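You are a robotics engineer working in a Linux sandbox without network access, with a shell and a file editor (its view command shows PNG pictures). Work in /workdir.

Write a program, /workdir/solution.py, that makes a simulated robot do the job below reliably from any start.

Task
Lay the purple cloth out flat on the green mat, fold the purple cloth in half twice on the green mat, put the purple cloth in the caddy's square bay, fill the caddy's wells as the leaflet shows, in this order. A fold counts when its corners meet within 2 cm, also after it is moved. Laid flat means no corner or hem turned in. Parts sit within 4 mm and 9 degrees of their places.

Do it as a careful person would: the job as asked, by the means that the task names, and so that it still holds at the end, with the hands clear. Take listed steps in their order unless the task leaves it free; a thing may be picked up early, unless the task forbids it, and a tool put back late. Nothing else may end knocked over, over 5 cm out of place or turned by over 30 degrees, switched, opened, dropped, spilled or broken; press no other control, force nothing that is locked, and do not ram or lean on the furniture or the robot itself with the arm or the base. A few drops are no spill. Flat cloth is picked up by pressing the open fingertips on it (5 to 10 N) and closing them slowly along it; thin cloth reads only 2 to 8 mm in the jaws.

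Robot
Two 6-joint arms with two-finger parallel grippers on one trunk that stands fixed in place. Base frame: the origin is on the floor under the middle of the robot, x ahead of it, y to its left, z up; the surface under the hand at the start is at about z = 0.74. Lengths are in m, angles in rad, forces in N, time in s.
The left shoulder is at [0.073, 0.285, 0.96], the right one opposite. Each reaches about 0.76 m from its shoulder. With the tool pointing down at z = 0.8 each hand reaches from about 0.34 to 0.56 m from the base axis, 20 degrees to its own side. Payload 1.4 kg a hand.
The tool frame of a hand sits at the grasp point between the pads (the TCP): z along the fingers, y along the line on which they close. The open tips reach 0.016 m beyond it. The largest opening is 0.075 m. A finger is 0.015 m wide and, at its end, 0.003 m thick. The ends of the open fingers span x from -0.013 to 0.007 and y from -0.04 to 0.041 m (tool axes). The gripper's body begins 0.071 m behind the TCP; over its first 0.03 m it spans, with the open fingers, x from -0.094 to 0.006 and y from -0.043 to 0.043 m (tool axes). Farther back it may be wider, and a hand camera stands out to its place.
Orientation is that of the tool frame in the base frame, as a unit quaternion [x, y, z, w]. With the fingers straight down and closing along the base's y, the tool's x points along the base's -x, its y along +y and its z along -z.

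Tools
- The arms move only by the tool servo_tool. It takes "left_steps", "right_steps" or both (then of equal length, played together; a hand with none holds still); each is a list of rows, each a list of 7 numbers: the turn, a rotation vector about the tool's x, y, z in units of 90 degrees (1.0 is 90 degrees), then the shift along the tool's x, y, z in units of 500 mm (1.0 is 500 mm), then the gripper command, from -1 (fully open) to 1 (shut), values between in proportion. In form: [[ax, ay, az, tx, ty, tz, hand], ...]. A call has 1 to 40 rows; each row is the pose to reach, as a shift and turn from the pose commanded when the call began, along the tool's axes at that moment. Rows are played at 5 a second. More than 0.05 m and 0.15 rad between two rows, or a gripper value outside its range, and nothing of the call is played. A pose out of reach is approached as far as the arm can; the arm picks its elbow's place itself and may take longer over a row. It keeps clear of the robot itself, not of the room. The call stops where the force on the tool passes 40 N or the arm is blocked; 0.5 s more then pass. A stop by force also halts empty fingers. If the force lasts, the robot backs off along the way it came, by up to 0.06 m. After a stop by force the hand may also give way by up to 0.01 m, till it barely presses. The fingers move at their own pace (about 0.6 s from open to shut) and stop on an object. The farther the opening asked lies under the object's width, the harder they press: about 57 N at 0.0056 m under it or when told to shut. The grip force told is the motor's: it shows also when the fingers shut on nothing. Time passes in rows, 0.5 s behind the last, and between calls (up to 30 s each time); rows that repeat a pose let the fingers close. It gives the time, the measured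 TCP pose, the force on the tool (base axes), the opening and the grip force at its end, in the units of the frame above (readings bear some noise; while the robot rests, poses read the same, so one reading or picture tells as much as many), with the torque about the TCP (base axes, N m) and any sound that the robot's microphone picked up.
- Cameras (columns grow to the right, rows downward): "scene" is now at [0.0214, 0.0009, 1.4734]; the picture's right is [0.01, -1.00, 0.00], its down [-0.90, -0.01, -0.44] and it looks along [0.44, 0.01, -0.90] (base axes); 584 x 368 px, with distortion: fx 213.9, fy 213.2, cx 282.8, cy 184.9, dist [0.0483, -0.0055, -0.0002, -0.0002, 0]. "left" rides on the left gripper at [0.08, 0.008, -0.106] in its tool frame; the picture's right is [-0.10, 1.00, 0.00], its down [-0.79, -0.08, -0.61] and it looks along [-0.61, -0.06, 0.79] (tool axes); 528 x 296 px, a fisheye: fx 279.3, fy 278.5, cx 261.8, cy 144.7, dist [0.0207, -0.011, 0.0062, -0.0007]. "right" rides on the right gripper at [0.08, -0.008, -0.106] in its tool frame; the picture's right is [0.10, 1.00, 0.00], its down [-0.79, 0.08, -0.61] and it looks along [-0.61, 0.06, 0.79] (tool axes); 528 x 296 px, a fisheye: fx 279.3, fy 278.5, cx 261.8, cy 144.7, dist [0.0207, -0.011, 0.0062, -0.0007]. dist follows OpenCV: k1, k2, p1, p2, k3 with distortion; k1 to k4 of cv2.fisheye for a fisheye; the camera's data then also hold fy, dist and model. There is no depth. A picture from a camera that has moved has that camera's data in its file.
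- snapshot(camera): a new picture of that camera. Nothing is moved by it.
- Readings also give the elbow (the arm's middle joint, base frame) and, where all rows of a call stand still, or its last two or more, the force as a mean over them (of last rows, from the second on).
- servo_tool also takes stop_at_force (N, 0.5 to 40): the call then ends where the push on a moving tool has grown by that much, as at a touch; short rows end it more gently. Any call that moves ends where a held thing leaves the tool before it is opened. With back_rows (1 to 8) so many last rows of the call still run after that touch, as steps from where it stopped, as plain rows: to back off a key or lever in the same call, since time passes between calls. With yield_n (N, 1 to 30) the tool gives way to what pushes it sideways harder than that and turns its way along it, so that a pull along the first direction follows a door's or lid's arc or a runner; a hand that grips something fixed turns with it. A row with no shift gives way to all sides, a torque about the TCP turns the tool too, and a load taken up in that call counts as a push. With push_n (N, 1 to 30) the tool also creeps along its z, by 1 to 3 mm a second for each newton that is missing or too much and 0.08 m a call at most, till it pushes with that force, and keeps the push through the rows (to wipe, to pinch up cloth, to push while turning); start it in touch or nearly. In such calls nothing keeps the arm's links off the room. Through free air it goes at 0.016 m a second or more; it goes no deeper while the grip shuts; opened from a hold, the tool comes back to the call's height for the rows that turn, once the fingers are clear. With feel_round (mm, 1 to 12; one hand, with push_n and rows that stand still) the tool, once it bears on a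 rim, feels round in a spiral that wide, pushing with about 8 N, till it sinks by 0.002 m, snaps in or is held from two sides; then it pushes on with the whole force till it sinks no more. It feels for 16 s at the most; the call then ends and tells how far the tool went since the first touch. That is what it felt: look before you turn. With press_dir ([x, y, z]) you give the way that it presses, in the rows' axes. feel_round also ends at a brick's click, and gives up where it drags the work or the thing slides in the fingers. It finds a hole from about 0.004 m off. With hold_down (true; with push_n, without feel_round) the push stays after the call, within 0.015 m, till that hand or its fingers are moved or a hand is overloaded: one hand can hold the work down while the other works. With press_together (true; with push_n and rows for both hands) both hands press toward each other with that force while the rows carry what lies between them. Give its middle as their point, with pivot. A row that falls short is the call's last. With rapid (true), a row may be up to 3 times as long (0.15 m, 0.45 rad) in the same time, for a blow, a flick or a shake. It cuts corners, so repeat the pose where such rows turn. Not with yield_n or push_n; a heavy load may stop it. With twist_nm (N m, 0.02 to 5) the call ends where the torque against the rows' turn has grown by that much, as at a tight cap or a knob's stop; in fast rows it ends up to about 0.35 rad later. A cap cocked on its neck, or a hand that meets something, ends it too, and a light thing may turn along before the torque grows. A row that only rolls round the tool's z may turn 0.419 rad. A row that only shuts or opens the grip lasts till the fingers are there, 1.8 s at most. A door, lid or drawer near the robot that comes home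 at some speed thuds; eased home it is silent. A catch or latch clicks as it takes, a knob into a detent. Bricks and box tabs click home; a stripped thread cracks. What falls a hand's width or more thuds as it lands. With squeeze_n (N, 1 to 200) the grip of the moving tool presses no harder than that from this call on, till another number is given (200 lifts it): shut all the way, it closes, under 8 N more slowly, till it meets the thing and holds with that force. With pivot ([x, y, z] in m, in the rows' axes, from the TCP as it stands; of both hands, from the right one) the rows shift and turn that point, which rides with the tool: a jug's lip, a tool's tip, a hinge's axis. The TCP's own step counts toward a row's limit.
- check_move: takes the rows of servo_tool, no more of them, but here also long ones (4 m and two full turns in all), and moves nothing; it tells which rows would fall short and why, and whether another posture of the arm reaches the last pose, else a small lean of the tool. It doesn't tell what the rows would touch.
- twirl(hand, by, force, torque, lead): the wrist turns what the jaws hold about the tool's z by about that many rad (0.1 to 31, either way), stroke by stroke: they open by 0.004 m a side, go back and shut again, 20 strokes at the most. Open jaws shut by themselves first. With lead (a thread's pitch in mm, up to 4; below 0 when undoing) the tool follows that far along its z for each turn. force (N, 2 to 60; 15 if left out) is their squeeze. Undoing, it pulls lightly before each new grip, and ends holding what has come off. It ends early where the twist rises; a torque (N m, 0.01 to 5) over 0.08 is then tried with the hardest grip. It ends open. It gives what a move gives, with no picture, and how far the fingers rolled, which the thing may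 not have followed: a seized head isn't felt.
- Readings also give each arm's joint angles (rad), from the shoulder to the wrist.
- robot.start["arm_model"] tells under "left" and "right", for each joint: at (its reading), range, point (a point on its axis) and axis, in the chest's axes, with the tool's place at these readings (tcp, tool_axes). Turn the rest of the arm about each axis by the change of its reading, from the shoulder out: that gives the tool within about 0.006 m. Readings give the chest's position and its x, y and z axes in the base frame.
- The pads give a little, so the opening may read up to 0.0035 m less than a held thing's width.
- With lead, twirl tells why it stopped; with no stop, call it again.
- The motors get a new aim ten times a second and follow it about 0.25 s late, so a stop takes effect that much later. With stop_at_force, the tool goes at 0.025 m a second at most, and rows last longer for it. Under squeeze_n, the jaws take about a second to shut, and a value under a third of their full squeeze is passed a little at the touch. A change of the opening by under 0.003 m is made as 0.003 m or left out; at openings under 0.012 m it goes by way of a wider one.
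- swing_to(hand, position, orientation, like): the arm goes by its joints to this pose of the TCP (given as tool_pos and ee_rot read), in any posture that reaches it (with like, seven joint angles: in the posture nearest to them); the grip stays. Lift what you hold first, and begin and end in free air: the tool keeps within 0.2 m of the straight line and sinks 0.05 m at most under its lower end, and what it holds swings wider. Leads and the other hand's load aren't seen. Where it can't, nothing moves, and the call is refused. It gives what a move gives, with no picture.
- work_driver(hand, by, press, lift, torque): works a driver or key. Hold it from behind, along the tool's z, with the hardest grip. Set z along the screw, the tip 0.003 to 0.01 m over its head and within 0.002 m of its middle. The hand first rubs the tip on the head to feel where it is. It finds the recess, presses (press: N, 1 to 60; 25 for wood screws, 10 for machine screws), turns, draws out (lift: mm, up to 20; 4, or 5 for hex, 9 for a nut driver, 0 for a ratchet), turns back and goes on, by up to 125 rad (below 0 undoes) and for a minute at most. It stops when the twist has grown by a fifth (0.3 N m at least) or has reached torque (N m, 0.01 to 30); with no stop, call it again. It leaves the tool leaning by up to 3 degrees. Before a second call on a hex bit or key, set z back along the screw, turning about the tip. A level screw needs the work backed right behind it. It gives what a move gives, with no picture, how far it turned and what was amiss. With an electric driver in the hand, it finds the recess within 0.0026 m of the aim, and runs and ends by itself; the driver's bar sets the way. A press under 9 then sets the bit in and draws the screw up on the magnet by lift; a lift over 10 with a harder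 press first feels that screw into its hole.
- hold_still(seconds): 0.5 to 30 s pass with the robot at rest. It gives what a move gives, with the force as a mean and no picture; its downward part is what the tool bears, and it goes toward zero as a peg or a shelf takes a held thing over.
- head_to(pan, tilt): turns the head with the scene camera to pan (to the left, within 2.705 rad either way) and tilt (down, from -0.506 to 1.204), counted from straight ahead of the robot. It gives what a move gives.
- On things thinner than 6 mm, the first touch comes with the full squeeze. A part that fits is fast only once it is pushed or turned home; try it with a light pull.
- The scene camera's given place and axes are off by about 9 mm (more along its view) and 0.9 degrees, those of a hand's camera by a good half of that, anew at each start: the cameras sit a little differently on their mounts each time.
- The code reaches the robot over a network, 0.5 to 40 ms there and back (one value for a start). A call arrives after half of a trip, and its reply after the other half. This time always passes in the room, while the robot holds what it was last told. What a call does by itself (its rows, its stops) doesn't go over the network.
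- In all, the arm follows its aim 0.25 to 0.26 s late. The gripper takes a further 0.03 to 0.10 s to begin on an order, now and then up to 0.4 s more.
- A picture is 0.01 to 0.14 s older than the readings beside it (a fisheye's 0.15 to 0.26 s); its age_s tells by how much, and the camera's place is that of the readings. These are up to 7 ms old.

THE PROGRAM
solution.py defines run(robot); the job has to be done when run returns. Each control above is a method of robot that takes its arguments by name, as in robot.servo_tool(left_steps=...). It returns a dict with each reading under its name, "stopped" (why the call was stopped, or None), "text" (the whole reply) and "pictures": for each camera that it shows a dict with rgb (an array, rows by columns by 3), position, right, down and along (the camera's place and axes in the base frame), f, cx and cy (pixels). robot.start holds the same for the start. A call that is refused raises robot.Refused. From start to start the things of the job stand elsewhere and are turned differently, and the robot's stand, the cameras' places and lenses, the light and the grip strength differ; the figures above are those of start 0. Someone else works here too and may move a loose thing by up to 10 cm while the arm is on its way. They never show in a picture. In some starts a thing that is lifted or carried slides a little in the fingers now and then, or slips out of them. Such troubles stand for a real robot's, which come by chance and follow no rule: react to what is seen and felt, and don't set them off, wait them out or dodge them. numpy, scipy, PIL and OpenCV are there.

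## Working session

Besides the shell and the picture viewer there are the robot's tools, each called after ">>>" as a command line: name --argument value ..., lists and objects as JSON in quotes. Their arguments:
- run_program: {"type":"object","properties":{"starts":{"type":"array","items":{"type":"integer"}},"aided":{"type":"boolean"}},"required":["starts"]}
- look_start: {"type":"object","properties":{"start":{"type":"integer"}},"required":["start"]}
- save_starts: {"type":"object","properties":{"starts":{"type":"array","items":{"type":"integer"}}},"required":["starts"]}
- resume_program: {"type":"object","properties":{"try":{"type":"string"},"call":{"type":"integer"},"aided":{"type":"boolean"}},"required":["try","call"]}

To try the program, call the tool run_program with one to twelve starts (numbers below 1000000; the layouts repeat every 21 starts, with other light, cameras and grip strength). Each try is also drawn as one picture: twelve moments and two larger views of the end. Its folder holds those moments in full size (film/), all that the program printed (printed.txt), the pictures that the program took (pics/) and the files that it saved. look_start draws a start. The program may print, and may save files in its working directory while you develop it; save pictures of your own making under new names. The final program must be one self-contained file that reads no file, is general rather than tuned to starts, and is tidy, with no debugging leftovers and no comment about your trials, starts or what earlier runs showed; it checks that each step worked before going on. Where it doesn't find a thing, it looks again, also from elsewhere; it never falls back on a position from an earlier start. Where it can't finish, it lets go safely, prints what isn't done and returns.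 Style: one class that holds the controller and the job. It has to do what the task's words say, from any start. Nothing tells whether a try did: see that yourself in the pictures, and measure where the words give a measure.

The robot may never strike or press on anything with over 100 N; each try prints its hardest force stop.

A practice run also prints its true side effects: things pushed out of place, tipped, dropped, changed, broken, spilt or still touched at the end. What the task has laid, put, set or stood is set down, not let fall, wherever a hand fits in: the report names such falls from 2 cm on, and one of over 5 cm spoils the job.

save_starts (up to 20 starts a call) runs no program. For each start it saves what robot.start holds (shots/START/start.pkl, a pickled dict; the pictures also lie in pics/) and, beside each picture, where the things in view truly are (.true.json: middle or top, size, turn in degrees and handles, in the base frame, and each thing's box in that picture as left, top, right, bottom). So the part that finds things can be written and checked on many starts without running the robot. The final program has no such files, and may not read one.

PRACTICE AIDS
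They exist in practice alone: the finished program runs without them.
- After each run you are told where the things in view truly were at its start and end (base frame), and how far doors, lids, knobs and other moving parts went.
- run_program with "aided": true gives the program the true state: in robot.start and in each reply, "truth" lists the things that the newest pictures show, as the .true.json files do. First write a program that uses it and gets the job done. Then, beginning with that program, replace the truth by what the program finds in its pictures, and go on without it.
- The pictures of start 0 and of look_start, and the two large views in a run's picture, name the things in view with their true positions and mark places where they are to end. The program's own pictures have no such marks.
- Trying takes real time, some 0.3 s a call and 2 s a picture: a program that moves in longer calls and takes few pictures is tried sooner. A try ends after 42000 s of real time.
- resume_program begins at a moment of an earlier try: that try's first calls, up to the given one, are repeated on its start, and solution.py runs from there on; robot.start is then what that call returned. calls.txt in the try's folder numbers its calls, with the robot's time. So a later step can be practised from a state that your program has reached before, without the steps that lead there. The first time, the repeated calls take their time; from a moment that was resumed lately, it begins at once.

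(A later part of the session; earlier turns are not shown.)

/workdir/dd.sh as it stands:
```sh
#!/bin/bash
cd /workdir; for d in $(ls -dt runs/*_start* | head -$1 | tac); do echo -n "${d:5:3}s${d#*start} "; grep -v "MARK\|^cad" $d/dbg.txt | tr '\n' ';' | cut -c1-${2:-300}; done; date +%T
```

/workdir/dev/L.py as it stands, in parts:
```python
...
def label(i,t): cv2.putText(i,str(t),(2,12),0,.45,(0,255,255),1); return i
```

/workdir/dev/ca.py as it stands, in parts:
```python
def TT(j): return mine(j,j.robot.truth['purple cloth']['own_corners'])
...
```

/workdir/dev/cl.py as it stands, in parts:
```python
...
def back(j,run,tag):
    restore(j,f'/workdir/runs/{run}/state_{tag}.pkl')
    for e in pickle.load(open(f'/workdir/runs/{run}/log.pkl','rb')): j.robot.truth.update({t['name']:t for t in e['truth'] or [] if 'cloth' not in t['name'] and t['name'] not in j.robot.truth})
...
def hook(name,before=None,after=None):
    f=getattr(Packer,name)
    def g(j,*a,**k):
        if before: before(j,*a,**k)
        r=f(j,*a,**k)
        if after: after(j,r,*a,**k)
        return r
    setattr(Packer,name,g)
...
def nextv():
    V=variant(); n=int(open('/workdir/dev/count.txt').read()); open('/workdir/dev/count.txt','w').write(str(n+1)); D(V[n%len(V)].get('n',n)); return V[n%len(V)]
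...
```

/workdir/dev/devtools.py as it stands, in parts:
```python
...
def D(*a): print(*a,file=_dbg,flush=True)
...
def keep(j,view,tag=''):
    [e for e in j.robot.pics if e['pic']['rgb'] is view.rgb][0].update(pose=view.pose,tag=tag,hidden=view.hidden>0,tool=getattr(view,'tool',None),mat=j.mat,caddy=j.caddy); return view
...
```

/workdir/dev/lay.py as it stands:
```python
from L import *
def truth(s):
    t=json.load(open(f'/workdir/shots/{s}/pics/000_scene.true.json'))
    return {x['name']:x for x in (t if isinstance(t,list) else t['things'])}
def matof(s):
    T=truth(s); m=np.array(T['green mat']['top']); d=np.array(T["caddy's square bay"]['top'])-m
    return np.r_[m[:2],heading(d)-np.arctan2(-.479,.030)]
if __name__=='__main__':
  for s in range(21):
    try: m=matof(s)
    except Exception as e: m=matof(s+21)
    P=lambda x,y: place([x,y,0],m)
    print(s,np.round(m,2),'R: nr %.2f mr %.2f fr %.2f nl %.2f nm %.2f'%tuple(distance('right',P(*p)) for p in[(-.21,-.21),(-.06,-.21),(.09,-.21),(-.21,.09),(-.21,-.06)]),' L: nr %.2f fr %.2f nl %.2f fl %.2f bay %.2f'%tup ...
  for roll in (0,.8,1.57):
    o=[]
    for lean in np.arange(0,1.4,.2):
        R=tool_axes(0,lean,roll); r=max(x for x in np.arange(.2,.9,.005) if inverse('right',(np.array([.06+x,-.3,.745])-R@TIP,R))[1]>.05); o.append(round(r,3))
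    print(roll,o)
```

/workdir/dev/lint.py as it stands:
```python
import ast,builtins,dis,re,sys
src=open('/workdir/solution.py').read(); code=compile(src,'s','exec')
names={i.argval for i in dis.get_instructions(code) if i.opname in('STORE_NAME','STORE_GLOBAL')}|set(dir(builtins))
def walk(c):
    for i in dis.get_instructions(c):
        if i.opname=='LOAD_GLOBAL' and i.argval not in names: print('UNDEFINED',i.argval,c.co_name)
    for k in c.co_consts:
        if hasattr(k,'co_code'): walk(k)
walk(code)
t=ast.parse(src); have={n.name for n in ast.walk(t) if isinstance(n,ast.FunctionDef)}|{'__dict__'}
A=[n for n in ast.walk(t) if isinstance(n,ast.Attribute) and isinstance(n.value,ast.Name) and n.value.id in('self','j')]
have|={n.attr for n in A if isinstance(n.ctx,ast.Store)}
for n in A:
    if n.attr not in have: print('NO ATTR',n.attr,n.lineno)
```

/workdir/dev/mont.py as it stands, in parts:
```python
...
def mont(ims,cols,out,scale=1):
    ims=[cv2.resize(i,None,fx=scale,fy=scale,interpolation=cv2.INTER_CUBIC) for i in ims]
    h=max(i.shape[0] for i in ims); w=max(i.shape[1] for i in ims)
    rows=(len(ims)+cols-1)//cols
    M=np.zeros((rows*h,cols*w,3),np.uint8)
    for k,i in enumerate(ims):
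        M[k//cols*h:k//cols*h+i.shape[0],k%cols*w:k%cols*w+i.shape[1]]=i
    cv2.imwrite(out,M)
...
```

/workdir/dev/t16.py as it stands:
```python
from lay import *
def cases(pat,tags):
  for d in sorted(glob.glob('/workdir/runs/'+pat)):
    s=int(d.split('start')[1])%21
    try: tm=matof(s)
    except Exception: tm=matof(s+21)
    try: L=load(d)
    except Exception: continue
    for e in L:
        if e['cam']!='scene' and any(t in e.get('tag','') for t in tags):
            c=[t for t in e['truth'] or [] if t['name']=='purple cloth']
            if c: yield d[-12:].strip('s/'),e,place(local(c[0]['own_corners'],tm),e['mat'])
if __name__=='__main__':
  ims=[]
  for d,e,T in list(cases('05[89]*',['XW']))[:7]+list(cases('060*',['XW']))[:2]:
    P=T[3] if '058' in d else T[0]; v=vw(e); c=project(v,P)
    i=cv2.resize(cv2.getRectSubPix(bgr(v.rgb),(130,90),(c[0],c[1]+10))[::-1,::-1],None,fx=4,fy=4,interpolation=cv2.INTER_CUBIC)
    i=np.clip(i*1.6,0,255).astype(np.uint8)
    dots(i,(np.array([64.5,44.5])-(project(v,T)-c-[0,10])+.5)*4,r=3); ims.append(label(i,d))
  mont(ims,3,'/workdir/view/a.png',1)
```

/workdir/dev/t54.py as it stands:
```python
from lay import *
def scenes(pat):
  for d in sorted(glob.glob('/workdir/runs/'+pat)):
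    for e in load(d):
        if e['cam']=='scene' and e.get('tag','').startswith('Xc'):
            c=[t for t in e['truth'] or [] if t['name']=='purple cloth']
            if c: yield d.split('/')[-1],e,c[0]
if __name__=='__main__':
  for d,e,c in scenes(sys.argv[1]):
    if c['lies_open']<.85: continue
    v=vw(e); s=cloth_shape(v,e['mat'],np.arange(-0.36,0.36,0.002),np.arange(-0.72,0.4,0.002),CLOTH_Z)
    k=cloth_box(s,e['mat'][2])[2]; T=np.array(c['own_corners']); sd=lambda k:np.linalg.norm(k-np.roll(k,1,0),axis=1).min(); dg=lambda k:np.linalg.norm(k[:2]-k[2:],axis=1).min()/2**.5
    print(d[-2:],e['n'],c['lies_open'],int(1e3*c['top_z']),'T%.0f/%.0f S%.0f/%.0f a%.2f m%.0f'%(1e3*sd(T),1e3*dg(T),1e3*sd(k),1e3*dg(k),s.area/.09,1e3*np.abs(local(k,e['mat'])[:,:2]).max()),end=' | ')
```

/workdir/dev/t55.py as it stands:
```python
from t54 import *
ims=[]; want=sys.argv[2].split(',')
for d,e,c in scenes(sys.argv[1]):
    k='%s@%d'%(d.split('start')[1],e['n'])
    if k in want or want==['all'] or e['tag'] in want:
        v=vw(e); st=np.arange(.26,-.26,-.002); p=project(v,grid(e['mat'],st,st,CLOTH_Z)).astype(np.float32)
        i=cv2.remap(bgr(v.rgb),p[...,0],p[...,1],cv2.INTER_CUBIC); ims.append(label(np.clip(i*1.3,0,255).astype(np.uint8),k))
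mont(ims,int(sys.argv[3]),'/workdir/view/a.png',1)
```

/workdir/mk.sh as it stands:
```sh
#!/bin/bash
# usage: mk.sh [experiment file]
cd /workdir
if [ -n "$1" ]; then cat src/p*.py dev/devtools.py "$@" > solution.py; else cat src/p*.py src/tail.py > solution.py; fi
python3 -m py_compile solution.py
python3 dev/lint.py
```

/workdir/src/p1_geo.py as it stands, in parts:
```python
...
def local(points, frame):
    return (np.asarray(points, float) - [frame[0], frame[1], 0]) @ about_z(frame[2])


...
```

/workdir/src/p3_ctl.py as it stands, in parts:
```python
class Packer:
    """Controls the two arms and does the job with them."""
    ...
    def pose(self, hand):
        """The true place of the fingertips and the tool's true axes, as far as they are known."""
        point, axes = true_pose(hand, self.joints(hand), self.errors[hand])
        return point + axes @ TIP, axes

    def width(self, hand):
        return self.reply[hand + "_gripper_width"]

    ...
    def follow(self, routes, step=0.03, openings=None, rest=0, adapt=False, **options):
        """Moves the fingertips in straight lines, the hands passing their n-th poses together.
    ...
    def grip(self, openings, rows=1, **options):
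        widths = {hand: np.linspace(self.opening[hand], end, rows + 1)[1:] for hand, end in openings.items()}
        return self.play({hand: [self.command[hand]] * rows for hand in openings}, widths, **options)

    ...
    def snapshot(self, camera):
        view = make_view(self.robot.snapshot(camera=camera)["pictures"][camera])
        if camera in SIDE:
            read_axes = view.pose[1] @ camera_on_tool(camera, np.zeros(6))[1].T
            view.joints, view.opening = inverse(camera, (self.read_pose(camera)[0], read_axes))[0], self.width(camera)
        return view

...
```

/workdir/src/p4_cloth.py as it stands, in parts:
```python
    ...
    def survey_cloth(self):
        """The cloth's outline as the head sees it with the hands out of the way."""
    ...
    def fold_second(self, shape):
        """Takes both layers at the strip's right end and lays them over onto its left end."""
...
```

>>> run_program --starts '[54,55,56,57,59,61,62,63,66,68,70,72]' --aided true

```text
start 54: the program ran to its end; ended at 279 s after 161 calls; force stops 0; side effects: none; picture: runs/137_start54/film.png
truly, at the start (base frame, m): purple cloth middle [0.425, -0.22, 0.749], its own corners [[0.515, -0.279, 0.762], [0.247, -0.174, 0.766], [0.303, -0.184, 0.748], [0.593, -0.188, 0.743]], 43% lying open; green mat top [0.481, 0.069, 0.741], turned -91.0 degrees; caddy's square bay top [0.502, -0.41, 0.745], turned -91.0 degrees; wax tin middle [0.354, -0.432, 0.76], turned -89.0 degrees; chrome paste tin middle [0.328, -0.62, 0.76], turned 100.0 degrees; alloy polish bottle middle [0.352, -0.337, 0.782], turned -26.0 degrees; touch-up paint bottle middle [0.353, -0.501, 0.77], turned -58.0 degrees; visor spray bottle middle [0.258, -0.597, 0.785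], turned 107.0 degrees; saddle soap bottle middle [0.259, -0.447, 0.78], turned 88.0 degrees; spoke brush middle [0.245, -0.385, 0.777], turned -16.0 degrees; caddy middle [0.501, -0.471, 0.755], turned -91.0 degrees
truly, at the end (base frame, m):

start 55: the program ran to its end; ended at 306 s after 159 calls; force stops 0; side effects: none; picture: runs/137_start55/film.png
truly, at the start (base frame, m): purple cloth middle [0.466, -0.228, 0.749], its own corners [[0.565, -0.271, 0.762], [0.284, -0.21, 0.766], [0.341, -0.211, 0.748], [0.628, -0.17, 0.744]], 42% lying open; green mat top [0.499, 0.062, 0.741], turned -82.0 degrees; caddy's square bay top [0.593, -0.408, 0.745], turned -82.0 degrees; wax tin middle [0.367, -0.499, 0.76], turned 136.0 degrees; chrome paste tin middle [0.439, -0.627, 0.76], turned 69.0 degrees; alloy polish bottle middle [0.345, -0.366, 0.782], turned -81.0 degrees; touch-up paint bottle middle [0.451, -0.516, 0.77], turned -21.0 degrees; visor spray bottle middle [0.41, -0.563, 0.785], turned -87.0 degrees; saddle soap bottle middle [0.43, -0.404, 0.78], turned 171.0 degrees; spoke brush middle [0.334, -0.569, 0.777], turned 102.0 degrees
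truly, at the end (base frame, m):

start 56: the program ran to its end; ended at 256 s after 167 calls; force stops 0; side effects: none; picture: runs/137_start56/film.png
truly, at the start (base frame, m): purple cloth middle [0.511, 0.047, 0.749], its own corners [[0.604, -0.008, 0.762], [0.332, 0.086, 0.766], [0.388, 0.079, 0.748], [0.678, 0.085, 0.743]], 43% lying open; green mat top [0.557, 0.338, 0.741], turned -89.0 degrees; caddy's square bay top [0.596, -0.14, 0.745], turned -89.0 degrees; wax tin middle [0.418, -0.08, 0.76], turned -17.0 degrees; chrome paste tin middle [0.442, -0.241, 0.76], turned 85.0 degrees; alloy polish bottle middle [0.447, -0.323, 0.782], turned -72.0 degrees; touch-up paint bottle middle [0.341, -0.212, 0.77], turned 87.0 degrees; visor spray bottle middle [0.353, -0.359, 0.785], turned 80.0 degrees; saddle soap bottle middle [0.401, -0.165, 0.78], turned -20.0 degrees; spoke brush middle [0.331, -0.023, 0.777], turned 53.0 degrees; caddy middle [0.597, -0.201, 0.755], turned -89.0 degrees
truly, at the end (base frame, m):

start 57: the program ran to its end; ended at 319 s after 181 calls; force stops 0; side effects: none; picture: runs/137_start57/film.png
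truly, at the start (base frame, m): purple cloth middle [0.52, 0.054, 0.749], its own corners [[0.604, -0.013, 0.762], [0.348, 0.118, 0.766], [0.402, 0.103, 0.748], [0.69, 0.069, 0.743]], 43% lying open; green mat top [0.606, 0.336, 0.741], turned -97.0 degrees; caddy's square bay top [0.577, -0.143, 0.745], turned -97.0 degrees; wax tin middle [0.334, -0.17, 0.76], turned -175.0 degrees; chrome paste tin middle [0.393, -0.343, 0.76], turned -31.0 degrees; alloy polish bottle middle [0.401, -0.262, 0.782], turned 119.0 degrees; touch-up paint bottle middle [0.326, -0.303, 0.77], turned -99.0 degrees; visor spray bottle middle [0.313, -0.243, 0.785], turned 140.0 degrees; saddle soap bottle middle [0.358, -0.074, 0.78], turned 42.0 degrees; spoke brush middle [0.417, -0.145, 0.777], turned -44.0 degrees; caddy middle [0.57, -0.203, 0.755], turned -97.0 degrees
truly, at the end (base frame, m):

start 59: the program ran to its end; ended at 540 s after 278 calls; force stops 0; side effects: none; picture: runs/137_start59/film.png
truly, at the start (base frame, m): purple cloth middle [0.489, 0.094, 0.749], its own corners [[0.573, 0.027, 0.762], [0.317, 0.157, 0.766], [0.371, 0.142, 0.748], [0.659, 0.109, 0.743]], 43% lying open; green mat top [0.574, 0.376, 0.741], turned -97.0 degrees; caddy's square bay top [0.547, -0.103, 0.745], turned -97.0 degrees; wax tin middle [0.394, -0.046, 0.76], turned 115.0 degrees; chrome paste tin middle [0.305, -0.215, 0.76], turned 105.0 degrees; alloy polish bottle middle [0.362, -0.145, 0.782], turned 16.0 degrees; touch-up paint bottle middle [0.297, -0.124, 0.77], turned 53.0 degrees; visor spray bottle middle [0.376, -0.301, 0.785], turned -156.0 degrees; saddle soap bottle middle [0.306, -0.041, 0.78], turned -69.0 degrees;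 spoke brush middle [0.387, -0.24, 0.777], turned -69.0 degrees; caddy middle [0.54, -0.163, 0.755], turned -97.0 degrees
truly, at the end (base frame, m):

start 61: the program ran to its end; ended at 129 s after 76 calls; force stops 0; side effects: pk cloth is still touched; picture: runs/137_start61/film.png
truly, at the start (base frame, m): purple cloth middle [0.477, 0.059, 0.749], its own corners [[0.584, 0.065, 0.762], [0.306, -0.009, 0.766], [0.357, 0.016, 0.748], [0.594, 0.184, 0.743]], 43% lying open; green mat top [0.352, 0.326, 0.741], turned -55.0 degrees; caddy's square bay top [0.651, -0.049, 0.745], turned -55.0 degrees; wax tin middle [0.549, -0.165, 0.76], turned -64.0 degrees; chrome paste tin middle [0.569, -0.356, 0.76], turned 127.0 degrees; alloy polish bottle middle [0.506, -0.255, 0.782], turned -2.0 degrees; touch-up paint bottle middle [0.423, -0.13, 0.77], turned 67.0 degrees; visor spray bottle middle [0.578, -0.227, 0.785], turned 84.0 degrees; saddle soap bottle middle [0.474, -0.201, 0.78], turned 53.0 degrees; spoke brush middle [0.474, -0.079, 0.777], turned 132.0 degrees
truly, at the end (base frame, m): purple cloth middle [0.437, 0.113, 0.785], its own corners [[0.572, 0.089, 0.863], [0.292, 0.129, 0.897], [0.334, 0.122, 0.84], [0.598, 0.135, 0.744]], 32% lying open; green mat top [0.352, 0.326, 0.741], turned -55.0 degrees; caddy's square bay top [0.651, -0.049, 0.745], turned -55.0 degrees; wax tin middle [0.549, -0.165, 0.76], turned -64.0 degrees; alloy polish bottle middle [0.506, -0.255, 0.782], turned -2.0 degrees; touch-up paint bottle middle [0.423, -0.13, 0.77], turned 67.0 degrees; saddle soap bottle middle [0.474, -0.201, 0.78], turned 53.0 degrees; spoke brush middle [0.474, -0.079, 0.777], turned 132.0 degrees;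 caddy middle [0.686, -0.099, 0.755], turned -55.0 degrees; polishing kit leaflet middle [0.889, 0.093, 0.873], turned -56.0 degrees

start 62: the program ran to its end; ended at 358 s after 217 calls; force stops 0; side effects: none; picture: runs/137_start62/film.png
truly, at the start (base frame, m): purple cloth middle [0.516, -0.191, 0.749], its own corners [[0.617, -0.229, 0.762], [0.333, -0.183, 0.766], [0.389, -0.181, 0.748], [0.674, -0.124, 0.743]], 43% lying open; green mat top [0.511, 0.104, 0.741], turned -79.0 degrees; caddy's square bay top [0.631, -0.36, 0.745], turned -79.0 degrees; wax tin middle [0.493, -0.434, 0.76], turned -71.0 degrees; chrome paste tin middle [0.487, -0.528, 0.76], turned -114.0 degrees; alloy polish bottle middle [0.471, -0.35, 0.782], turned 72.0 degrees; touch-up paint bottle middle [0.429, -0.458, 0.77], turned 133.0 degrees; visor spray bottle middle [0.402, -0.535, 0.785], turned 51.0 degrees; saddle soap bottle middle [0.359, -0.311, 0.78], turned 93.0 degrees; spoke brush middle [0.479, -0.604, 0.777], turned 114.0 degrees; caddy middle [0.643, -0.42, 0.755], turned -79.0 degrees
truly, at the end (base frame, m):

start 63: the program ran to its end; ended at 242 s after 165 calls; force stops 0; side effects: none; picture: runs/137_start63/film.png
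truly, at the start (base frame, m): purple cloth middle [0.394, -0.103, 0.749], its own corners [[0.497, -0.137, 0.762], [0.211, -0.103, 0.766], [0.267, -0.099, 0.748], [0.549, -0.03, 0.743]], 43% lying open; green mat top [0.376, 0.191, 0.741], turned -77.0 degrees; caddy's square bay top [0.517, -0.268, 0.745], turned -77.0 degrees; wax tin middle [0.316, -0.39, 0.76], turned 96.0 degrees; chrome paste tin middle [0.383, -0.455, 0.76], turned -109.0 degrees; alloy polish bottle middle [0.378, -0.337, 0.782], turned -143.0 degrees; touch-up paint bottle middle [0.245, -0.412, 0.77], turned -130.0 degrees; visor spray bottle middle [0.303, -0.475, 0.785], turned 6.0 degrees; saddle soap bottle middle [0.279, -0.329, 0.78], turned 141.0 degrees; spoke brush middle [0.241, -0.201, 0.777], turned -31.0 degrees; caddy middle [0.531, -0.327, 0.755], turned -77.0 degrees
truly, at the end (base frame, m):

start 66: the program ran to its end; ended at 383 s after 212 calls; force stops 0; side effects: none; picture: runs/137_start66/film.png
truly, at the start (base frame, m): purple cloth middle [0.547, 0.027, 0.749], its own corners [[0.631, -0.041, 0.762], [0.375, 0.091, 0.766], [0.43, 0.075, 0.748], [0.718, 0.041, 0.743]], 43% lying open; green mat top [0.633, 0.309, 0.741], turned -97.0 degrees; caddy's square bay top [0.605, -0.17, 0.745], turned -97.0 degrees; wax tin middle [0.457, -0.186, 0.76], turned -97.0 degrees; chrome paste tin middle [0.376, -0.358, 0.76], turned -109.0 degrees; alloy polish bottle middle [0.419, -0.284, 0.782], turned -168.0 degrees; touch-up paint bottle middle [0.451, -0.083, 0.77], turned -45.0 degrees; visor spray bottle middle [0.367, -0.117, 0.785], turned 2.0 degrees; saddle soap bottle middle [0.354, -0.186, 0.78], turned 33.0 degrees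; spoke brush middle [0.329, -0.271, 0.777], turned 82.0 degrees; caddy middle [0.598, -0.231, 0.755], turned -97.0 degrees
truly, at the end (base frame, m):

start 68: the program ran to its end; ended at 269 s after 177 calls; force stops 0; side effects: none; picture: runs/137_start68/film.png
truly, at the start (base frame, m): purple cloth middle [0.496, 0.03, 0.749], its own corners [[0.598, -0.005, 0.762], [0.313, 0.033, 0.766], [0.369, 0.037, 0.748], [0.652, 0.101, 0.743]], 43% lying open; green mat top [0.483, 0.324, 0.741], turned -77.0 degrees; caddy's square bay top [0.617, -0.136, 0.745], turned -77.0 degrees; wax tin middle [0.435, -0.325, 0.76], turned 78.0 degrees; chrome paste tin middle [0.519, -0.397, 0.76], turned 119.0 degrees; alloy polish bottle middle [0.332, -0.085, 0.782], turned -128.0 degrees; touch-up paint bottle middle [0.457, -0.171, 0.77], turned 120.0 degrees; visor spray bottle middle [0.402, -0.161, 0.785], turned -155.0 degrees; saddle soap bottle middle [0.453, -0.089, 0.78], turned -150.0 degrees; spoke brush middle [0.43, -0.229, 0.777], turned -91.0 degrees
truly, at the end (base frame, m):

start 70: the program ran to its end; ended at 329 s after 196 calls; force stops 0; side effects: none; picture: runs/137_start70/film.png
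truly, at the start (base frame, m): purple cloth middle [0.459, 0.081, 0.749], its own corners [[0.562, 0.047, 0.762], [0.276, 0.081, 0.766], [0.332, 0.086, 0.748], [0.614, 0.154, 0.743]], 43% lying open; green mat top [0.442, 0.375, 0.741], turned -77.0 degrees; caddy's square bay top [0.582, -0.084, 0.745], turned -77.0 degrees; wax tin middle [0.43, -0.119, 0.76], turned -78.0 degrees; chrome paste tin middle [0.496, -0.331, 0.76], turned -81.0 degrees; alloy polish bottle middle [0.392, -0.057, 0.782], turned 8.0 degrees; touch-up paint bottle middle [0.318, -0.111, 0.77], turned 51.0 degrees; visor spray bottle middle [0.422, -0.281, 0.785], turned -30.0 degrees; saddle soap bottle middle [0.37, -0.153, 0.78], turned 107.0 degrees; spoke brush middle [0.39, -0.361, 0.777], turned -106.0 degrees; caddy middle [0.596, -0.143, 0.755], turned -77.0 degrees
truly, at the end (base frame, m):

start 72: the program ran to its end; ended at 354 s after 194 calls; force stops 0; side effects: none; picture: runs/137_start72/film.png
truly, at the start (base frame, m): purple cloth middle [0.444, 0.077, 0.749], its own corners [[0.552, 0.077, 0.762], [0.27, 0.02, 0.766], [0.322, 0.042, 0.748], [0.568, 0.195, 0.743]], 43% lying open; green mat top [0.335, 0.351, 0.741], turned -58.0 degrees; caddy's square bay top [0.612, -0.041, 0.745], turned -58.0 degrees; wax tin middle [0.456, -0.142, 0.76], turned 160.0 degrees; chrome paste tin middle [0.543, -0.28, 0.76], turned -63.0 degrees; alloy polish bottle middle [0.486, -0.214, 0.782], turned 154.0 degrees; touch-up paint bottle middle [0.546, -0.206, 0.77], turned -146.0 degrees; visor spray bottle middle [0.487, -0.337, 0.785], turned -43.0 degrees; saddle soap bottle middle [0.374, -0.101, 0.78], turned -163.0 degrees; spoke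 brush middle [0.415, -0.217, 0.777], turned 168.0 degrees
truly, at the end (base frame, m):
```

```bash
cd /workdir && ./dd.sh 12 420
```

```text
137s61 EXC Refused('row 8 steps farther than a row can; nothing moved') ['experiment:2101', 'pack_cloth:1610', 'lay_flat:1605', 'spread:1506', 'carry_hem:1462', 'carry:1279', 'follow:889', 'drive:873', 'play:854', 'f:1979', 'call:68', '_answer:54'];
137s68 !55  r:meet the other ar;@79 open 0.99 s294;a corner of the cloth is not where it was expected;@88 open 0.99 s294;w5.0/3.0;@118 A-2/16 B6/8;w4.5;@144 ODD(191 197)0.77 A-3/7 B6/6 D-35/-89 M103;no free hem of the cloth is to be seen;no free hem of the cloth is to be seen;no free hem of the cloth is to be seen;no free hem of the cloth is to be seen;no free hem of the cloth is to be seen;no free hem of the cloth is to be
137s56 @76 open 0.99 s291;w5.0/3.6;@109 A-2/13 B5/8;w4.3;@134 ODD(173 210)0.80 A8/8 B5/4 D-7/-156 M165;no free hem of the cloth is to be seen;no free hem of the cloth is to be seen;no free hem of the cloth is to be seen;no free hem of the cloth is to be seen;no free hem of the cloth is to be seen;no free hem of the cloth is to be seen;no free hem of the cloth is to be seen;EXC Trouble('the cloth could not be laid flat') ['e
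137s63 @76 open 0.96 s282;w3.7/3.7;@104 A-8/11 B-2/6;w5.9;!123 14l arm was blocked (f;an arm was held up while it carried the cloth;@132 ODD(164 160)0.92 A-1/12 B-3/6;no free hem of the cloth is to be seen;no free hem of the cloth is to be seen;no free hem of the cloth is to be seen;no free hem of the cloth is to be seen;no free hem of the cloth is to be seen;no free hem of the cloth is to be seen;no free hem of the cloth i
137s70 @77 open 1.0 s290;w5.2;@94 open 0.97 s279;w4.0/4.0;@123 A-6/13 B-1/8;w5.9;@150 A-13/13 B-3/8 D5/10 M18;l-0.0;w11.7;@168 A-12/13 B0/7 D4/6 M18;r-0.5;w11.3;@188 A-17/-9 B-4/-10 D-4/-12 M19;C(-69 73) top 0.782;
137s57 @77 open 0.99 s292;w5.4/5.4;@109 A-4/6 B-1/1;w7.8;@133 A-4/35 B-3/2 D-6/15 M35;l-0.3;w9.3;@152 A6/24 B4/-9 D4/6 M33;r-0.4;w10.2;@173 A-9/-3 B1/-35 D-7/-16 M35;C(-70 72) top 0.784;
137s54 @77 open 1.0 s286;w4.0/7.9;@104 A3/10 B-1/4;w5.6;@131 A5/9 B-3/3 D2/4 M10;r-0.3;w11.2;@153 A7/-4 B0/-13 D11/-6 M13;C(-80 76) top 0.782;
137s55 @74 open 1.0 s297;w2.4/3.9;@101 A-3/12 B-4/10;w2.9;@129 A17/21 B-3/11 D-1/16 M27;r-0.4;w11.5;@151 A2/0 B-8/1 D-11/-3 M13;C(-72 65) top 0.781;
137s72 !14  l:meet the robot's ;@79 open 0.98 s286;w3.4;@93 open 0.96 s274 NOTFLAT;w4.0/3.8;@123 A-4/18 B9/6;w8.6;@147 A-4/5 B8/7 D9/6 M13;l-0.0;w11.2;@166 A1/-2 B14/-4 D7/-10 M15;r-0.6;w12.4;@186 A-11/-14 B5/-3 D-4/-21 M21;C(-80 65) top 0.781;
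137s62 @76 open 1.0 s297;w5.3/3.8;@103 A-5/13 B7/10;w6.3;the fingers missed a layer of the cloth;@132 A-1/11 B7/9;w4.2;the fingers missed a layer of the cloth;@163 A1/10 B7/9;w2.8;@187 A0/11 B4/2 D4/0 M12;r-0.5;w12.9;@209 A-4/6 B1/-3 D-2/-4 M10;C(-69 68) top 0.781;
137s66 @76 open 0.97 s287 NOTFLAT;w3.9/4.4;@104 open 1.0 s286;w4.9/6.8;@135 A-10/8 B-7/0;w6.5;@166 A-1/12 B-7/-1 D1/1 M14;l-0.3;w11.2;@184 A-1/1 B-6/-12 D2/-13 M14;r-0.6;w12.5;@204 A-8/-6 B-9/-17 D-8/-23 M24;C(-79 60) top 0.78;
137s59 the right hand missed its corner of the cloth;the right hand missed its corner of the cloth;the right hand missed its corner of the cloth;the right hand missed its corner of the cloth;the right hand missed its corner of the cloth;the right hand missed its corner of the cloth;the right hand missed its corner of the cloth;EXC Trouble('the cloth could not be laid flat') ['experiment:2101', 'pack_cloth:1610', 'lay_flat:1
17:05:32
```

```bash
cd /workdir/dev && cat t58.py; python3 t55.py '137_start*' 68@118,68@144,56@109,56@134,63@76,63@104,63@132,57@109,57@133,55@129 5
```

```text
from t16 import *
ims=[]
for d,e,T in cases(sys.argv[1],sys.argv[2].split(',')):
    i=np.clip(bgr(e['pic']['rgb'])[::-1,::-1]*1.5,0,255).astype(np.uint8); ims.append(label(np.ascontiguousarray(i[126:,185:355]),d[:3]+e['tag'][:4]))
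mont(ims,int(sys.argv[3]),'/workdir/view/a.png',1)
```

View /workdir/view/a.png

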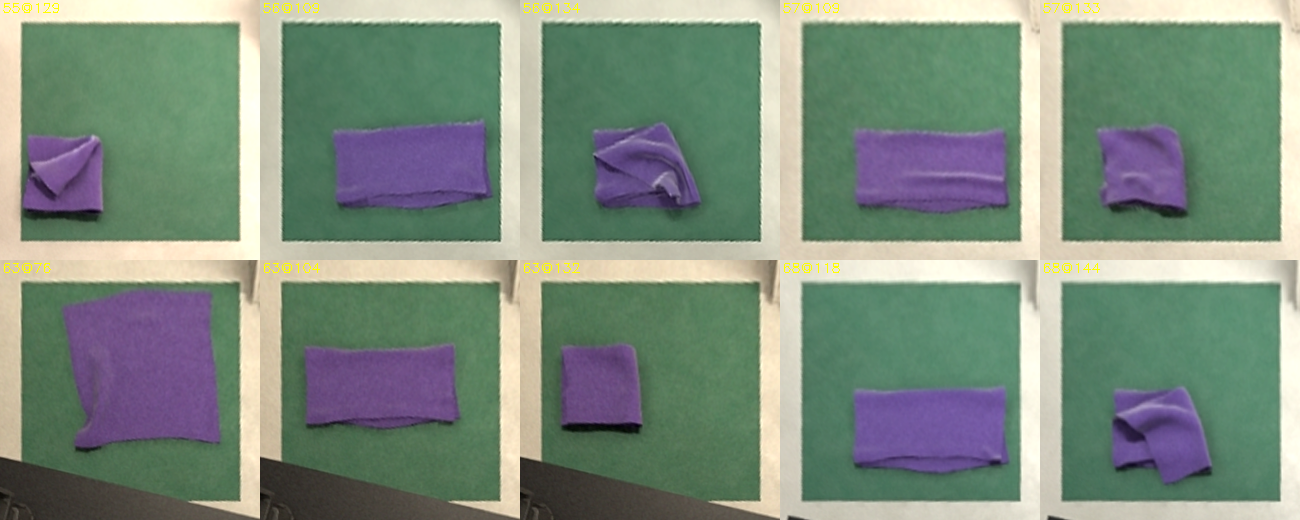

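```bash
cd /workdir && cat dev/e53.py; for d in $(ls -dtr runs/12[0-9]_* runs/13[0-6]_*); do echo -n "${d:5:3}s${d#*start} "; grep -v "MARK\|^cad" $d/dbg.txt | tr '\n' ';' | cut -c1-330; done; ls dev/e*.py | tr '\n' ' '
```

```text
def one(j,end,dep,tilt,lat,V):
    h='left'; j.snapshot(h); T=TT(j); up,lo,ot=((0,3,2),(1,2,3))[end]; way=unit((T[ot]-T[lo])*[1,1,0]); c=heading(way); far=np.cross(way,UP)*(1-2*end); edge=at_height(T[lo],.747)+lat*far
    ins=(T[up]-T[lo])@way; fl=better_flipped(h,(edge,c)); g={h:j.plan_bite(h,edge,c,dep,tilt,fl)[0]}; j.hover(g,dep+OUTSIDE,rise=.08); j.look(h)
    p=j.bite(g,c)[h]; w=j.width(h); R=g[h][1]; j.follow({h:[(p+.035*UP+.008*way,R)]},.02); v=j.snapshot(h); v.hidden=np.zeros(1); keep(j,v,'XB%d %d %.1f'%(end,dep*1e3,tilt)); U=TT(j); t=j.pose(h)[0]; w2=j.width(h)
    j.follow({h:[(p+.008*UP,R)]},.02); j.grip({h:.035},3); j.rise(h,z=.83)
    D('i%.0f w%.1f/%.1f z%.0f/%.0f'%(1e3*ins,1e3*w,1e3*w2,1e3*(U[up]-t)[2],1e3*(U[lo]-t)[2]))
def experiment(j):
    V=nextv(); back(j,*V['at']); globals().update(V.get('g',{})); j.snapshot('scene')
    for e in (0,1,0,1): one(j,e,*V['n'],V)
_td=Packer.touch_down
def td(j,g,f,c):
    _td(j,g,FORCE,c); v=j.snapshot('left'); v.hidden=np.zeros(1); keep(j,v,'XT%.0f'%j.reply['left_force'][2])
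Packer.touch_down=td
120s68 base;t 0/0,0/0,-0/-1 b 0/0,1/-0,2/-2 w10 c -3/3,-1/0,-1/0 r -0/-1,-0/-1,-1/-1 top 0.775;t 0/1,0/1,-0/0 b -0/-1,-0/-2,1/-5 w8 c 0/1,1/-1,0/2 r 0/0,0/1,-1/0 top 0.776;t 0/0,-0/-1,-0/-1 b 0/0,-0/-1,1/-2 w9 c -1/3,0/1,0/1 r 0/0,0/1,-1/1 top 0.777;
121s68 ;@2 A2/-2 B-2/4 D2/-5 M10;0 0/0,0/0,0/0;b 0/0,-1/-3,-2/-7;w8;c -1/-1,-1/0,-2/1;c 1/2,2/-1,3/-2;c -1/1,-1/-1,-2/0;c -2/1,0/0,0/-1;r 0/0,-1/0,-1/1;@30 A3/-11 B1/-1 D1/-16 M16;0 0/0,0/0,0/0;b 1/0,2/0,3/-5;w9;c -1/-3,-2/1,-2/6;c 0/1,5/1,11/-3;c -1/1,-3/0,-9/-2;c 1/3,-3/-3,-6/-9;r 0/0,0/0,0/0;@59 A2/-15 B0/-2 D-3/-31 M31;C(-83 78) to
122s68 (0.024, 0.6);@2 A2/-2 B-2/4 D2/-5 M10;0 0/0,0/0,0/0;b 0/0,0/0,-2/-6;w8;c 1/-1,0/0,0/2;c 0/0,3/-7,6/-9;c -1/0,-1/-1,-2/-1;c -1/0,0/0,-1/-1;r 1/0,0/0,1/0;@28 A4/-9 B-1/5 D4/-18 M24;EXC Trouble('the right hand has no pose with enough room') ['experiment:2072', 'stow:1581', 'plan_bite:1246', 'choose:832'];
123s68 (0.022, 0.2);@2 A2/-2 B-2/4 D2/-5 M10;0 0/0,0/0,0/0;b 0/0,-3/-8,-5/-16;w6;c 0/-1,0/0,-1/1;c 0/2,2/1,4/0;c 0/-1,0/0,-1/-1;c -1/0,-1/-1,-2/-1;r 1/0,0/0,1/1;@30 A0/-10 B-2/4 D-2/-21 M25;0 0/0,0/0,0/0;b 0/1,1/1,1/-3;w8;c -1/-5,-2/-1,-1/3;c 3/5,9/2,16/-3;c -2/0,-7/4,-11/5;c 1/4,-1/-6,-10/-8;r 0/0,0/0,0/0;@60 A-1/-16 B-3/-2 D-8/-33 M3
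124s68 (0.03, 0.5);@2 A2/-2 B-2/4 D2/-5 M10;0 0/0,0/0,0/0;b 0/0,0/0,-2/-7;w8;c 1/-1,0/0,0/1;c -1/1,1/-6,3/-7;c 0/-1,-1/-1,-2/-1;c 0/0,0/-1,0/-2;r 0/0,0/1,0/1;@28 A2/-8 B-1/5 D1/-18 M23;EXC Trouble('the right hand has no pose with enough room') ['experiment:2072', 'stow:1581', 'plan_bite:1246', 'choose:832'];
125s68 ;@2 A2/-2 B-2/4 D2/-5 M10;0 0/0,0/0,0/0;b -1/1,-1/-4,0/-6;w11;c 0/-1,-1/0,-3/2;c -2/2,2/1,3/-1;c 0/0,0/-1,-1/0;c -1/1,0/0,0/-1;r 0/0,-1/0,0/1;@28 A5/-10 B2/0 D4/-14 M15;0 0/0,0/0,0/0;b -1/1,2/1,5/-2;w11;c 1/-2,1/4,0/7;c -2/1,2/3,2/2;c -2/0,-2/-2,-3/-1;c 2/3,-2/-2,-5/-7;r 0/1,1/0,0/0;A7/-11 B4/-5 D4/-21 M21;i0 0/0,0/0,0/0;ip 0/0,
126s56 ;w6.5 A5/-287/13 D1/-293/9 T49/-270/-5;A2/-120/146 D-2/-126/137 T47/-132/123;A3/-62/107 D1/-69/106 T51/-77/94;A2/-23/46 D0/-32/48 T50/-40/40;w4.0 A5/-9/28 D5/-18/31 T54/-24/14 => A12/17/4 B1/-5 D-1/-11/10 M31 0.792;
127s55 ;w3.2 A19/-287/26 D24/-291/22 T72/-271/2;A5/-123/150 D7/-135/148 T59/-130/131;A5/-51/106 D8/-63/107 T58/-74/96;A9/-9/50 D11/-19/51 T59/-35/50;w3.2 A4/2/26 D5/-6/29 T56/-20/18 => A-1/1/14 B-2/4 D2/-7/19 M13 0.779;
128s56 (0.027, 0.18, 0.055);i5 w4.0/4.0 z19/10;i-1 w5.0/5.0 z23/9;i10 w5.4/5.0 z15/13;i-5 w5.0/5.0 z32/13;
129s56 (0.034, 0.22, 0.055);i5 w7.6/7.6 z20/9;i6 w6.8/6.5 z14/8;i-3 w8.3/8.3 z17/8;i9 w6.5/4.0 z17/13;
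130s56 (0.027, 0.1, 0.055);i5 w4.0/4.0 z20/18;i-1 w6.1/3.6 z12/2;i6 w3.2/3.2 z26/25;i1 w4.7/4.3 z16/10;
131s56 (0.022, 0.22, 0.055);i5 w6.1/3.6 z18/5;i-2 w4.0/4.0 z22/3;i14 w5.4/2.5 z-8/-33;i-3 w6.5/4.7 z11/-3;
132s56 (0.03, 0.03, 0.055);i5 w4.0/3.6 z21/8;i1 w5.4/5.0 z-2/-4;i12 w2.5/2.5 z-11/-34;i-9 w5.0/4.3 z4/-3;
133s56 (0.03, 0.08, 0.055);i5 w4.3/4.0 z22/21;i-2 w6.5/4.7 z2/-4;i10 w8.3/5.4 z14/16;i-6 w8.6/7.6 z20/8;
134s56 (0.03, 0.08, 0.055);i5 w4.0/4.0 z26/24;i-2 w6.1/5.0 z-4/-9;i6 w5.0/4.7 z28/27;i-3 w6.1/5.8 z18/-2;
135s56 (0.036, 0.0, 0.055);i5 w5.8/5.8 z25/-25;i2 w9.4/7.6 z21/16;i7 w5.8/5.8 z25/-28;i3 w6.8/6.5 z24/-2;
136s72 ;@2 open 0.89 s266 NOTFLAT;g0 l[-61, 83, 754][-57, 91, 757]w4 r[-66, -193, 754][-74, -204, 767]w7;g1 l[-69, 85, 754][-63, 94, 751]w30 r[-63, -190, 755][-81, -203, 761]w30;r1 l[-68, 86, 803][-86, 89, 746]w30 r[-64, -192, 798][-47, -208, 774]w30;r2 l[-68, 85, 901][-86, 89, 746]w30 r[-62, -192, 902][-46, -208, 775]w30;@38 open 0.77
dev/e1.py dev/e10.py dev/e11.py dev/e12.py dev/e13.py dev/e14.py dev/e15.py dev/e16.py dev/e2.py dev/e20.py dev/e21.py dev/e22.py dev/e23.py dev/e24.py dev/e25.py dev/e26.py dev/e27.py dev/e28.py dev/e29.py dev/e3.py dev/e30.py dev/e31.py dev/e32.py dev/e33.py dev/e34.py dev/e35.py dev/e36.py dev/e4.py dev/e40.py dev/e41.py dev/e42.py dev/e43.py dev/e44.py dev/e45.py dev/e46.py dev/e47.py dev/e48.py dev/e49.py dev/e5.py dev/e50.py dev/e51.py dev/e52.py dev/e53.py dev/e54.py dev/e6.py dev/e7.py dev/e8.py dev/e9.py dev/ed.py dev/em.py 
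```

```bash
cd /workdir/dev && cat t16.py | head -12; cat > t61.py <<'E'
from t16 import *
ims=[]
for d,e,T in cases(sys.argv[1],sys.argv[2].split(',')):
    i=np.clip(bgr(e['pic']['rgb'])*1.4,0,255).astype(np.uint8); ims.append(label(np.ascontiguousarray(i[:,60:470]),d[-2:]+' '+e['tag'][-12:]))
mont(ims,int(sys.argv[3]),'/workdir/view/a.png',float(sys.argv[4]))
E
python3 t61.py '137_*' left_behind 4 .8
```

```text
from lay import *
def cases(pat,tags):
  for d in sorted(glob.glob('/workdir/runs/'+pat)):
    s=int(d.split('start')[1])%21
    try: tm=matof(s)
    except Exception: tm=matof(s+21)
    try: L=load(d)
    except Exception: continue
    for e in L:
        if e['cam']!='scene' and any(t in e.get('tag','') for t in tags):
            c=[t for t in e['truth'] or [] if t['name']=='purple cloth']
            if c: yield d[-12:].strip('s/'),e,place(local(c[0]['own_corners'],tm),e['mat'])
```

View /workdir/view/a.png

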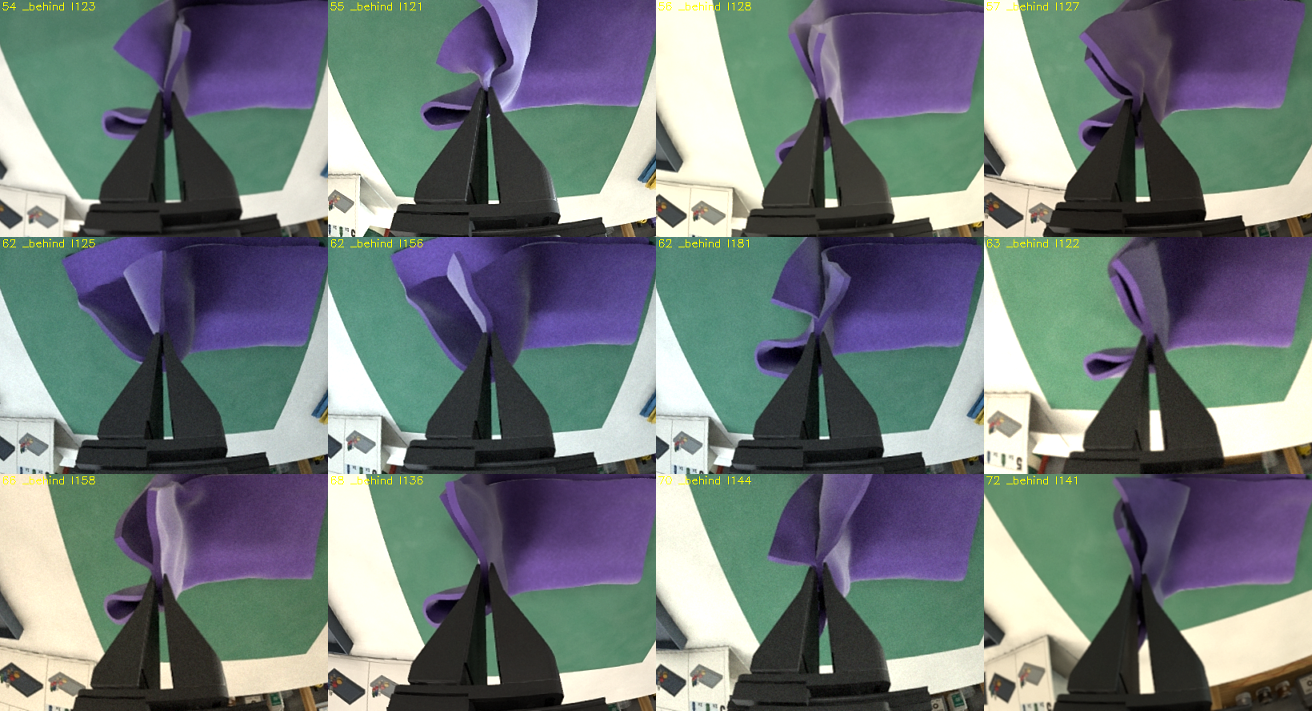

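```bash
cd /workdir && sed -n 1,18p dev/devtools.py | cut -c1-260; sed -n 126,134p runs/137_start56/calls.txt | cut -c1-200; ls runs/137_start56 runs/137_start56/film
```

```text
# ======== development harness ========
import pickle, os, sys, time, traceback
np.set_printoptions(precision=4,suppress=True,linewidth=170)
_dbg=open('dbg.txt','w') if not globals().get('OFFLINE') else sys.stdout
def D(*a): print(*a,file=_dbg,flush=True)
class Spy:
    def __init__(s,robot): s.r=robot; s.start=robot.start; s.Refused=robot.Refused; s.n=0; s.pics=[]; s.lag=[]; s.truth={}; s.take(robot.start); s.job=None
    def take(s,r):
        for t in r.get('truth') or []: s.truth[t['name']]=t
    def __getattr__(s,k):
        def f(**a):
            r=getattr(s.r,k)(**a); s.n+=1; s.take(r)
            if k=='servo_tool': s.lag+=[np.r_[SIDE[h],len(a[h+'_steps']),s.job.command[h],np.delete(r[h+'_joint angles'],2),r[h+'_force'],r[h+'_tool_pos']] for h in SIDE if h+'_steps' in a and h not in s.job.adrift and not r['stopped']]
            if k=='snapshot': s.pics.append(dict(n=s.n,cam=a['camera'],pic=r['pictures'][a['camera']],reply={k:v for k,v in s.job.reply.items() if k!='pictures'},truth=r.get('truth')))
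            elif r.get('stopped') or any('out of reach' in x for x in r): D('!%d'%s.n,(r.get('stopped') or '').split(';')[0][15:].replace(' (right hand):','r').replace(' (left hand):','l').replace('the ','')[:22],*[x[0]+':'+r[x].split(': ')[-1].replace('the ar
            return r
        return f
126 221.6 s servo_tool
127 222.6 s hold_still
128 222.6 s snapshot
129 226.1 s servo_tool
130 227.9 s servo_tool
131 229.1 s servo_tool
132 230.4 s servo_tool
133 233.6 s servo_tool
134 233.6 s snapshot
runs/137_start56:
calls.txt
dbg.txt
film
film.png
lag.npy
log.pkl
pics
printed.txt
solution.py
state_109.pkl
state_134.pkl
state_136.pkl
state_140.pkl
state_144.pkl
state_148.pkl
state_152.pkl
state_156.pkl
state_160.pkl
state_42.pkl
state_76.pkl
state_end.pkl

runs/137_start56/film:
00_0s.png
01_16s.png
02_40s.png
03_60s.png
04_76s.png
05_112s.png
06_148s.png
07_176s.png
08_213s.png
09_234s.png
10_244s.png
11_256s.png
```

```bash
cd /workdir && cat > dev/e55.py <<'E'
def rel(j,tag,h='left'):
    v=j.snapshot(h); v.hidden=np.zeros(1); keep(j,v,'XB'+tag); P=local(np.r_[TT(j),[j.pose(h)[0]]],j.mat); d=P-P[2]
    return 'w%.1f '%(1e3*j.width(h))+' '.join(n+'%.0f/%.0f/%.0f'%tuple(1e3*x) for n,x in zip('ABCDT',d) if n in 'ADT').replace('-0','0')
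_c=Packer.carry
def cc(j,routes,step=.02):
    for p in routes['left']: _c(j,{'left':[p]},step); D(rel(j,'m'))
Packer.carry=cc
def so(j,h):
    D('s',rel(j,'s')); j.grip({h:.03},3); D('g',rel(j,'g')); tip,axes=j.pose(h); j.follow({h:[(tip-.04*axes[:,2],axes)]},.015,adapt=True); D('o',rel(j,'o'))
Packer.slip_out=so
hook('bite',after=lambda j,r,*a,**k: D('b',rel(j,'b')))
def experiment(j):
    V=nextv(); back(j,*V['at']); j.fold_second(j.survey_cloth()); j.survey_cloth()
E
echo "[dict(at=('137_start56',109))]" > dev/variant.txt; ./mk.sh dev/cl.py dev/pa.py dev/ca.py dev/e55.py
```

```text
(no output)
```

>>> resume_program --try "137_start56" --call 109 --aided true

```text
start 56: the program ran to its end; ended at 246 s after 50 calls; force stops 0; side effects: none; picture: runs/138_start56/film.png
truly, at the start (base frame, m): purple cloth middle [0.511, 0.047, 0.749], its own corners [[0.604, -0.008, 0.762], [0.332, 0.086, 0.766], [0.388, 0.079, 0.748], [0.678, 0.085, 0.743]], 43% lying open; green mat top [0.557, 0.338, 0.741], turned -89.0 degrees; caddy's square bay top [0.596, -0.14, 0.745], turned -89.0 degrees; wax tin middle [0.418, -0.08, 0.76], turned -17.0 degrees; chrome paste tin middle [0.442, -0.241, 0.76], turned 85.0 degrees; alloy polish bottle middle [0.447, -0.323, 0.782], turned -72.0 degrees; touch-up paint bottle middle [0.341, -0.212, 0.77], turned 87.0 degrees; visor spray bottle middle [0.353, -0.359, 0.785], turned 80.0 degrees; saddle soap bottle middle [0.401, -0.165, 0.78], turned -20.0 degrees; spoke brush middle [0.331, -0.023, 0.777], turned 53.0 degrees; caddy middle [0.597, -0.201, 0.755], turned -89.0 degrees
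truly, at the end (base frame, m):
```

```bash
cd /workdir && ./dd.sh 1 1200; cd dev; python3 t61.py '138_*' XB 4 .8
```

```text
138s56 5;@2 A-2/13 B5/8;b w8.3 A22/-281/18 D35/-296/-3 T73/-269/-1;w4.0 A15/-241/77 D52/-272/44 T70/-243/62;w4.0 A5/-182/123 D43/-217/104 T58/-185/111;w4.0 A11/-96/139 D47/-155/134 T60/-122/132;w4.0 A7/-34/85 D37/-93/109 T53/-64/94;w4.0 A9/4/31 D33/-42/68 T56/-20/46;w4.0 A1/7/12 D19/0/40 T52/-2/20;s w4.0 A3/13/13 D24/-3/47 T55/-3/24;g w29.9 A2/13/10 D6/10/16 T55/-3/26;o w29.9 A2/13/10 D5/9/16 T43/29/45;@45 A2/13 B2/7 D5/9 M13;
17:19:33
```

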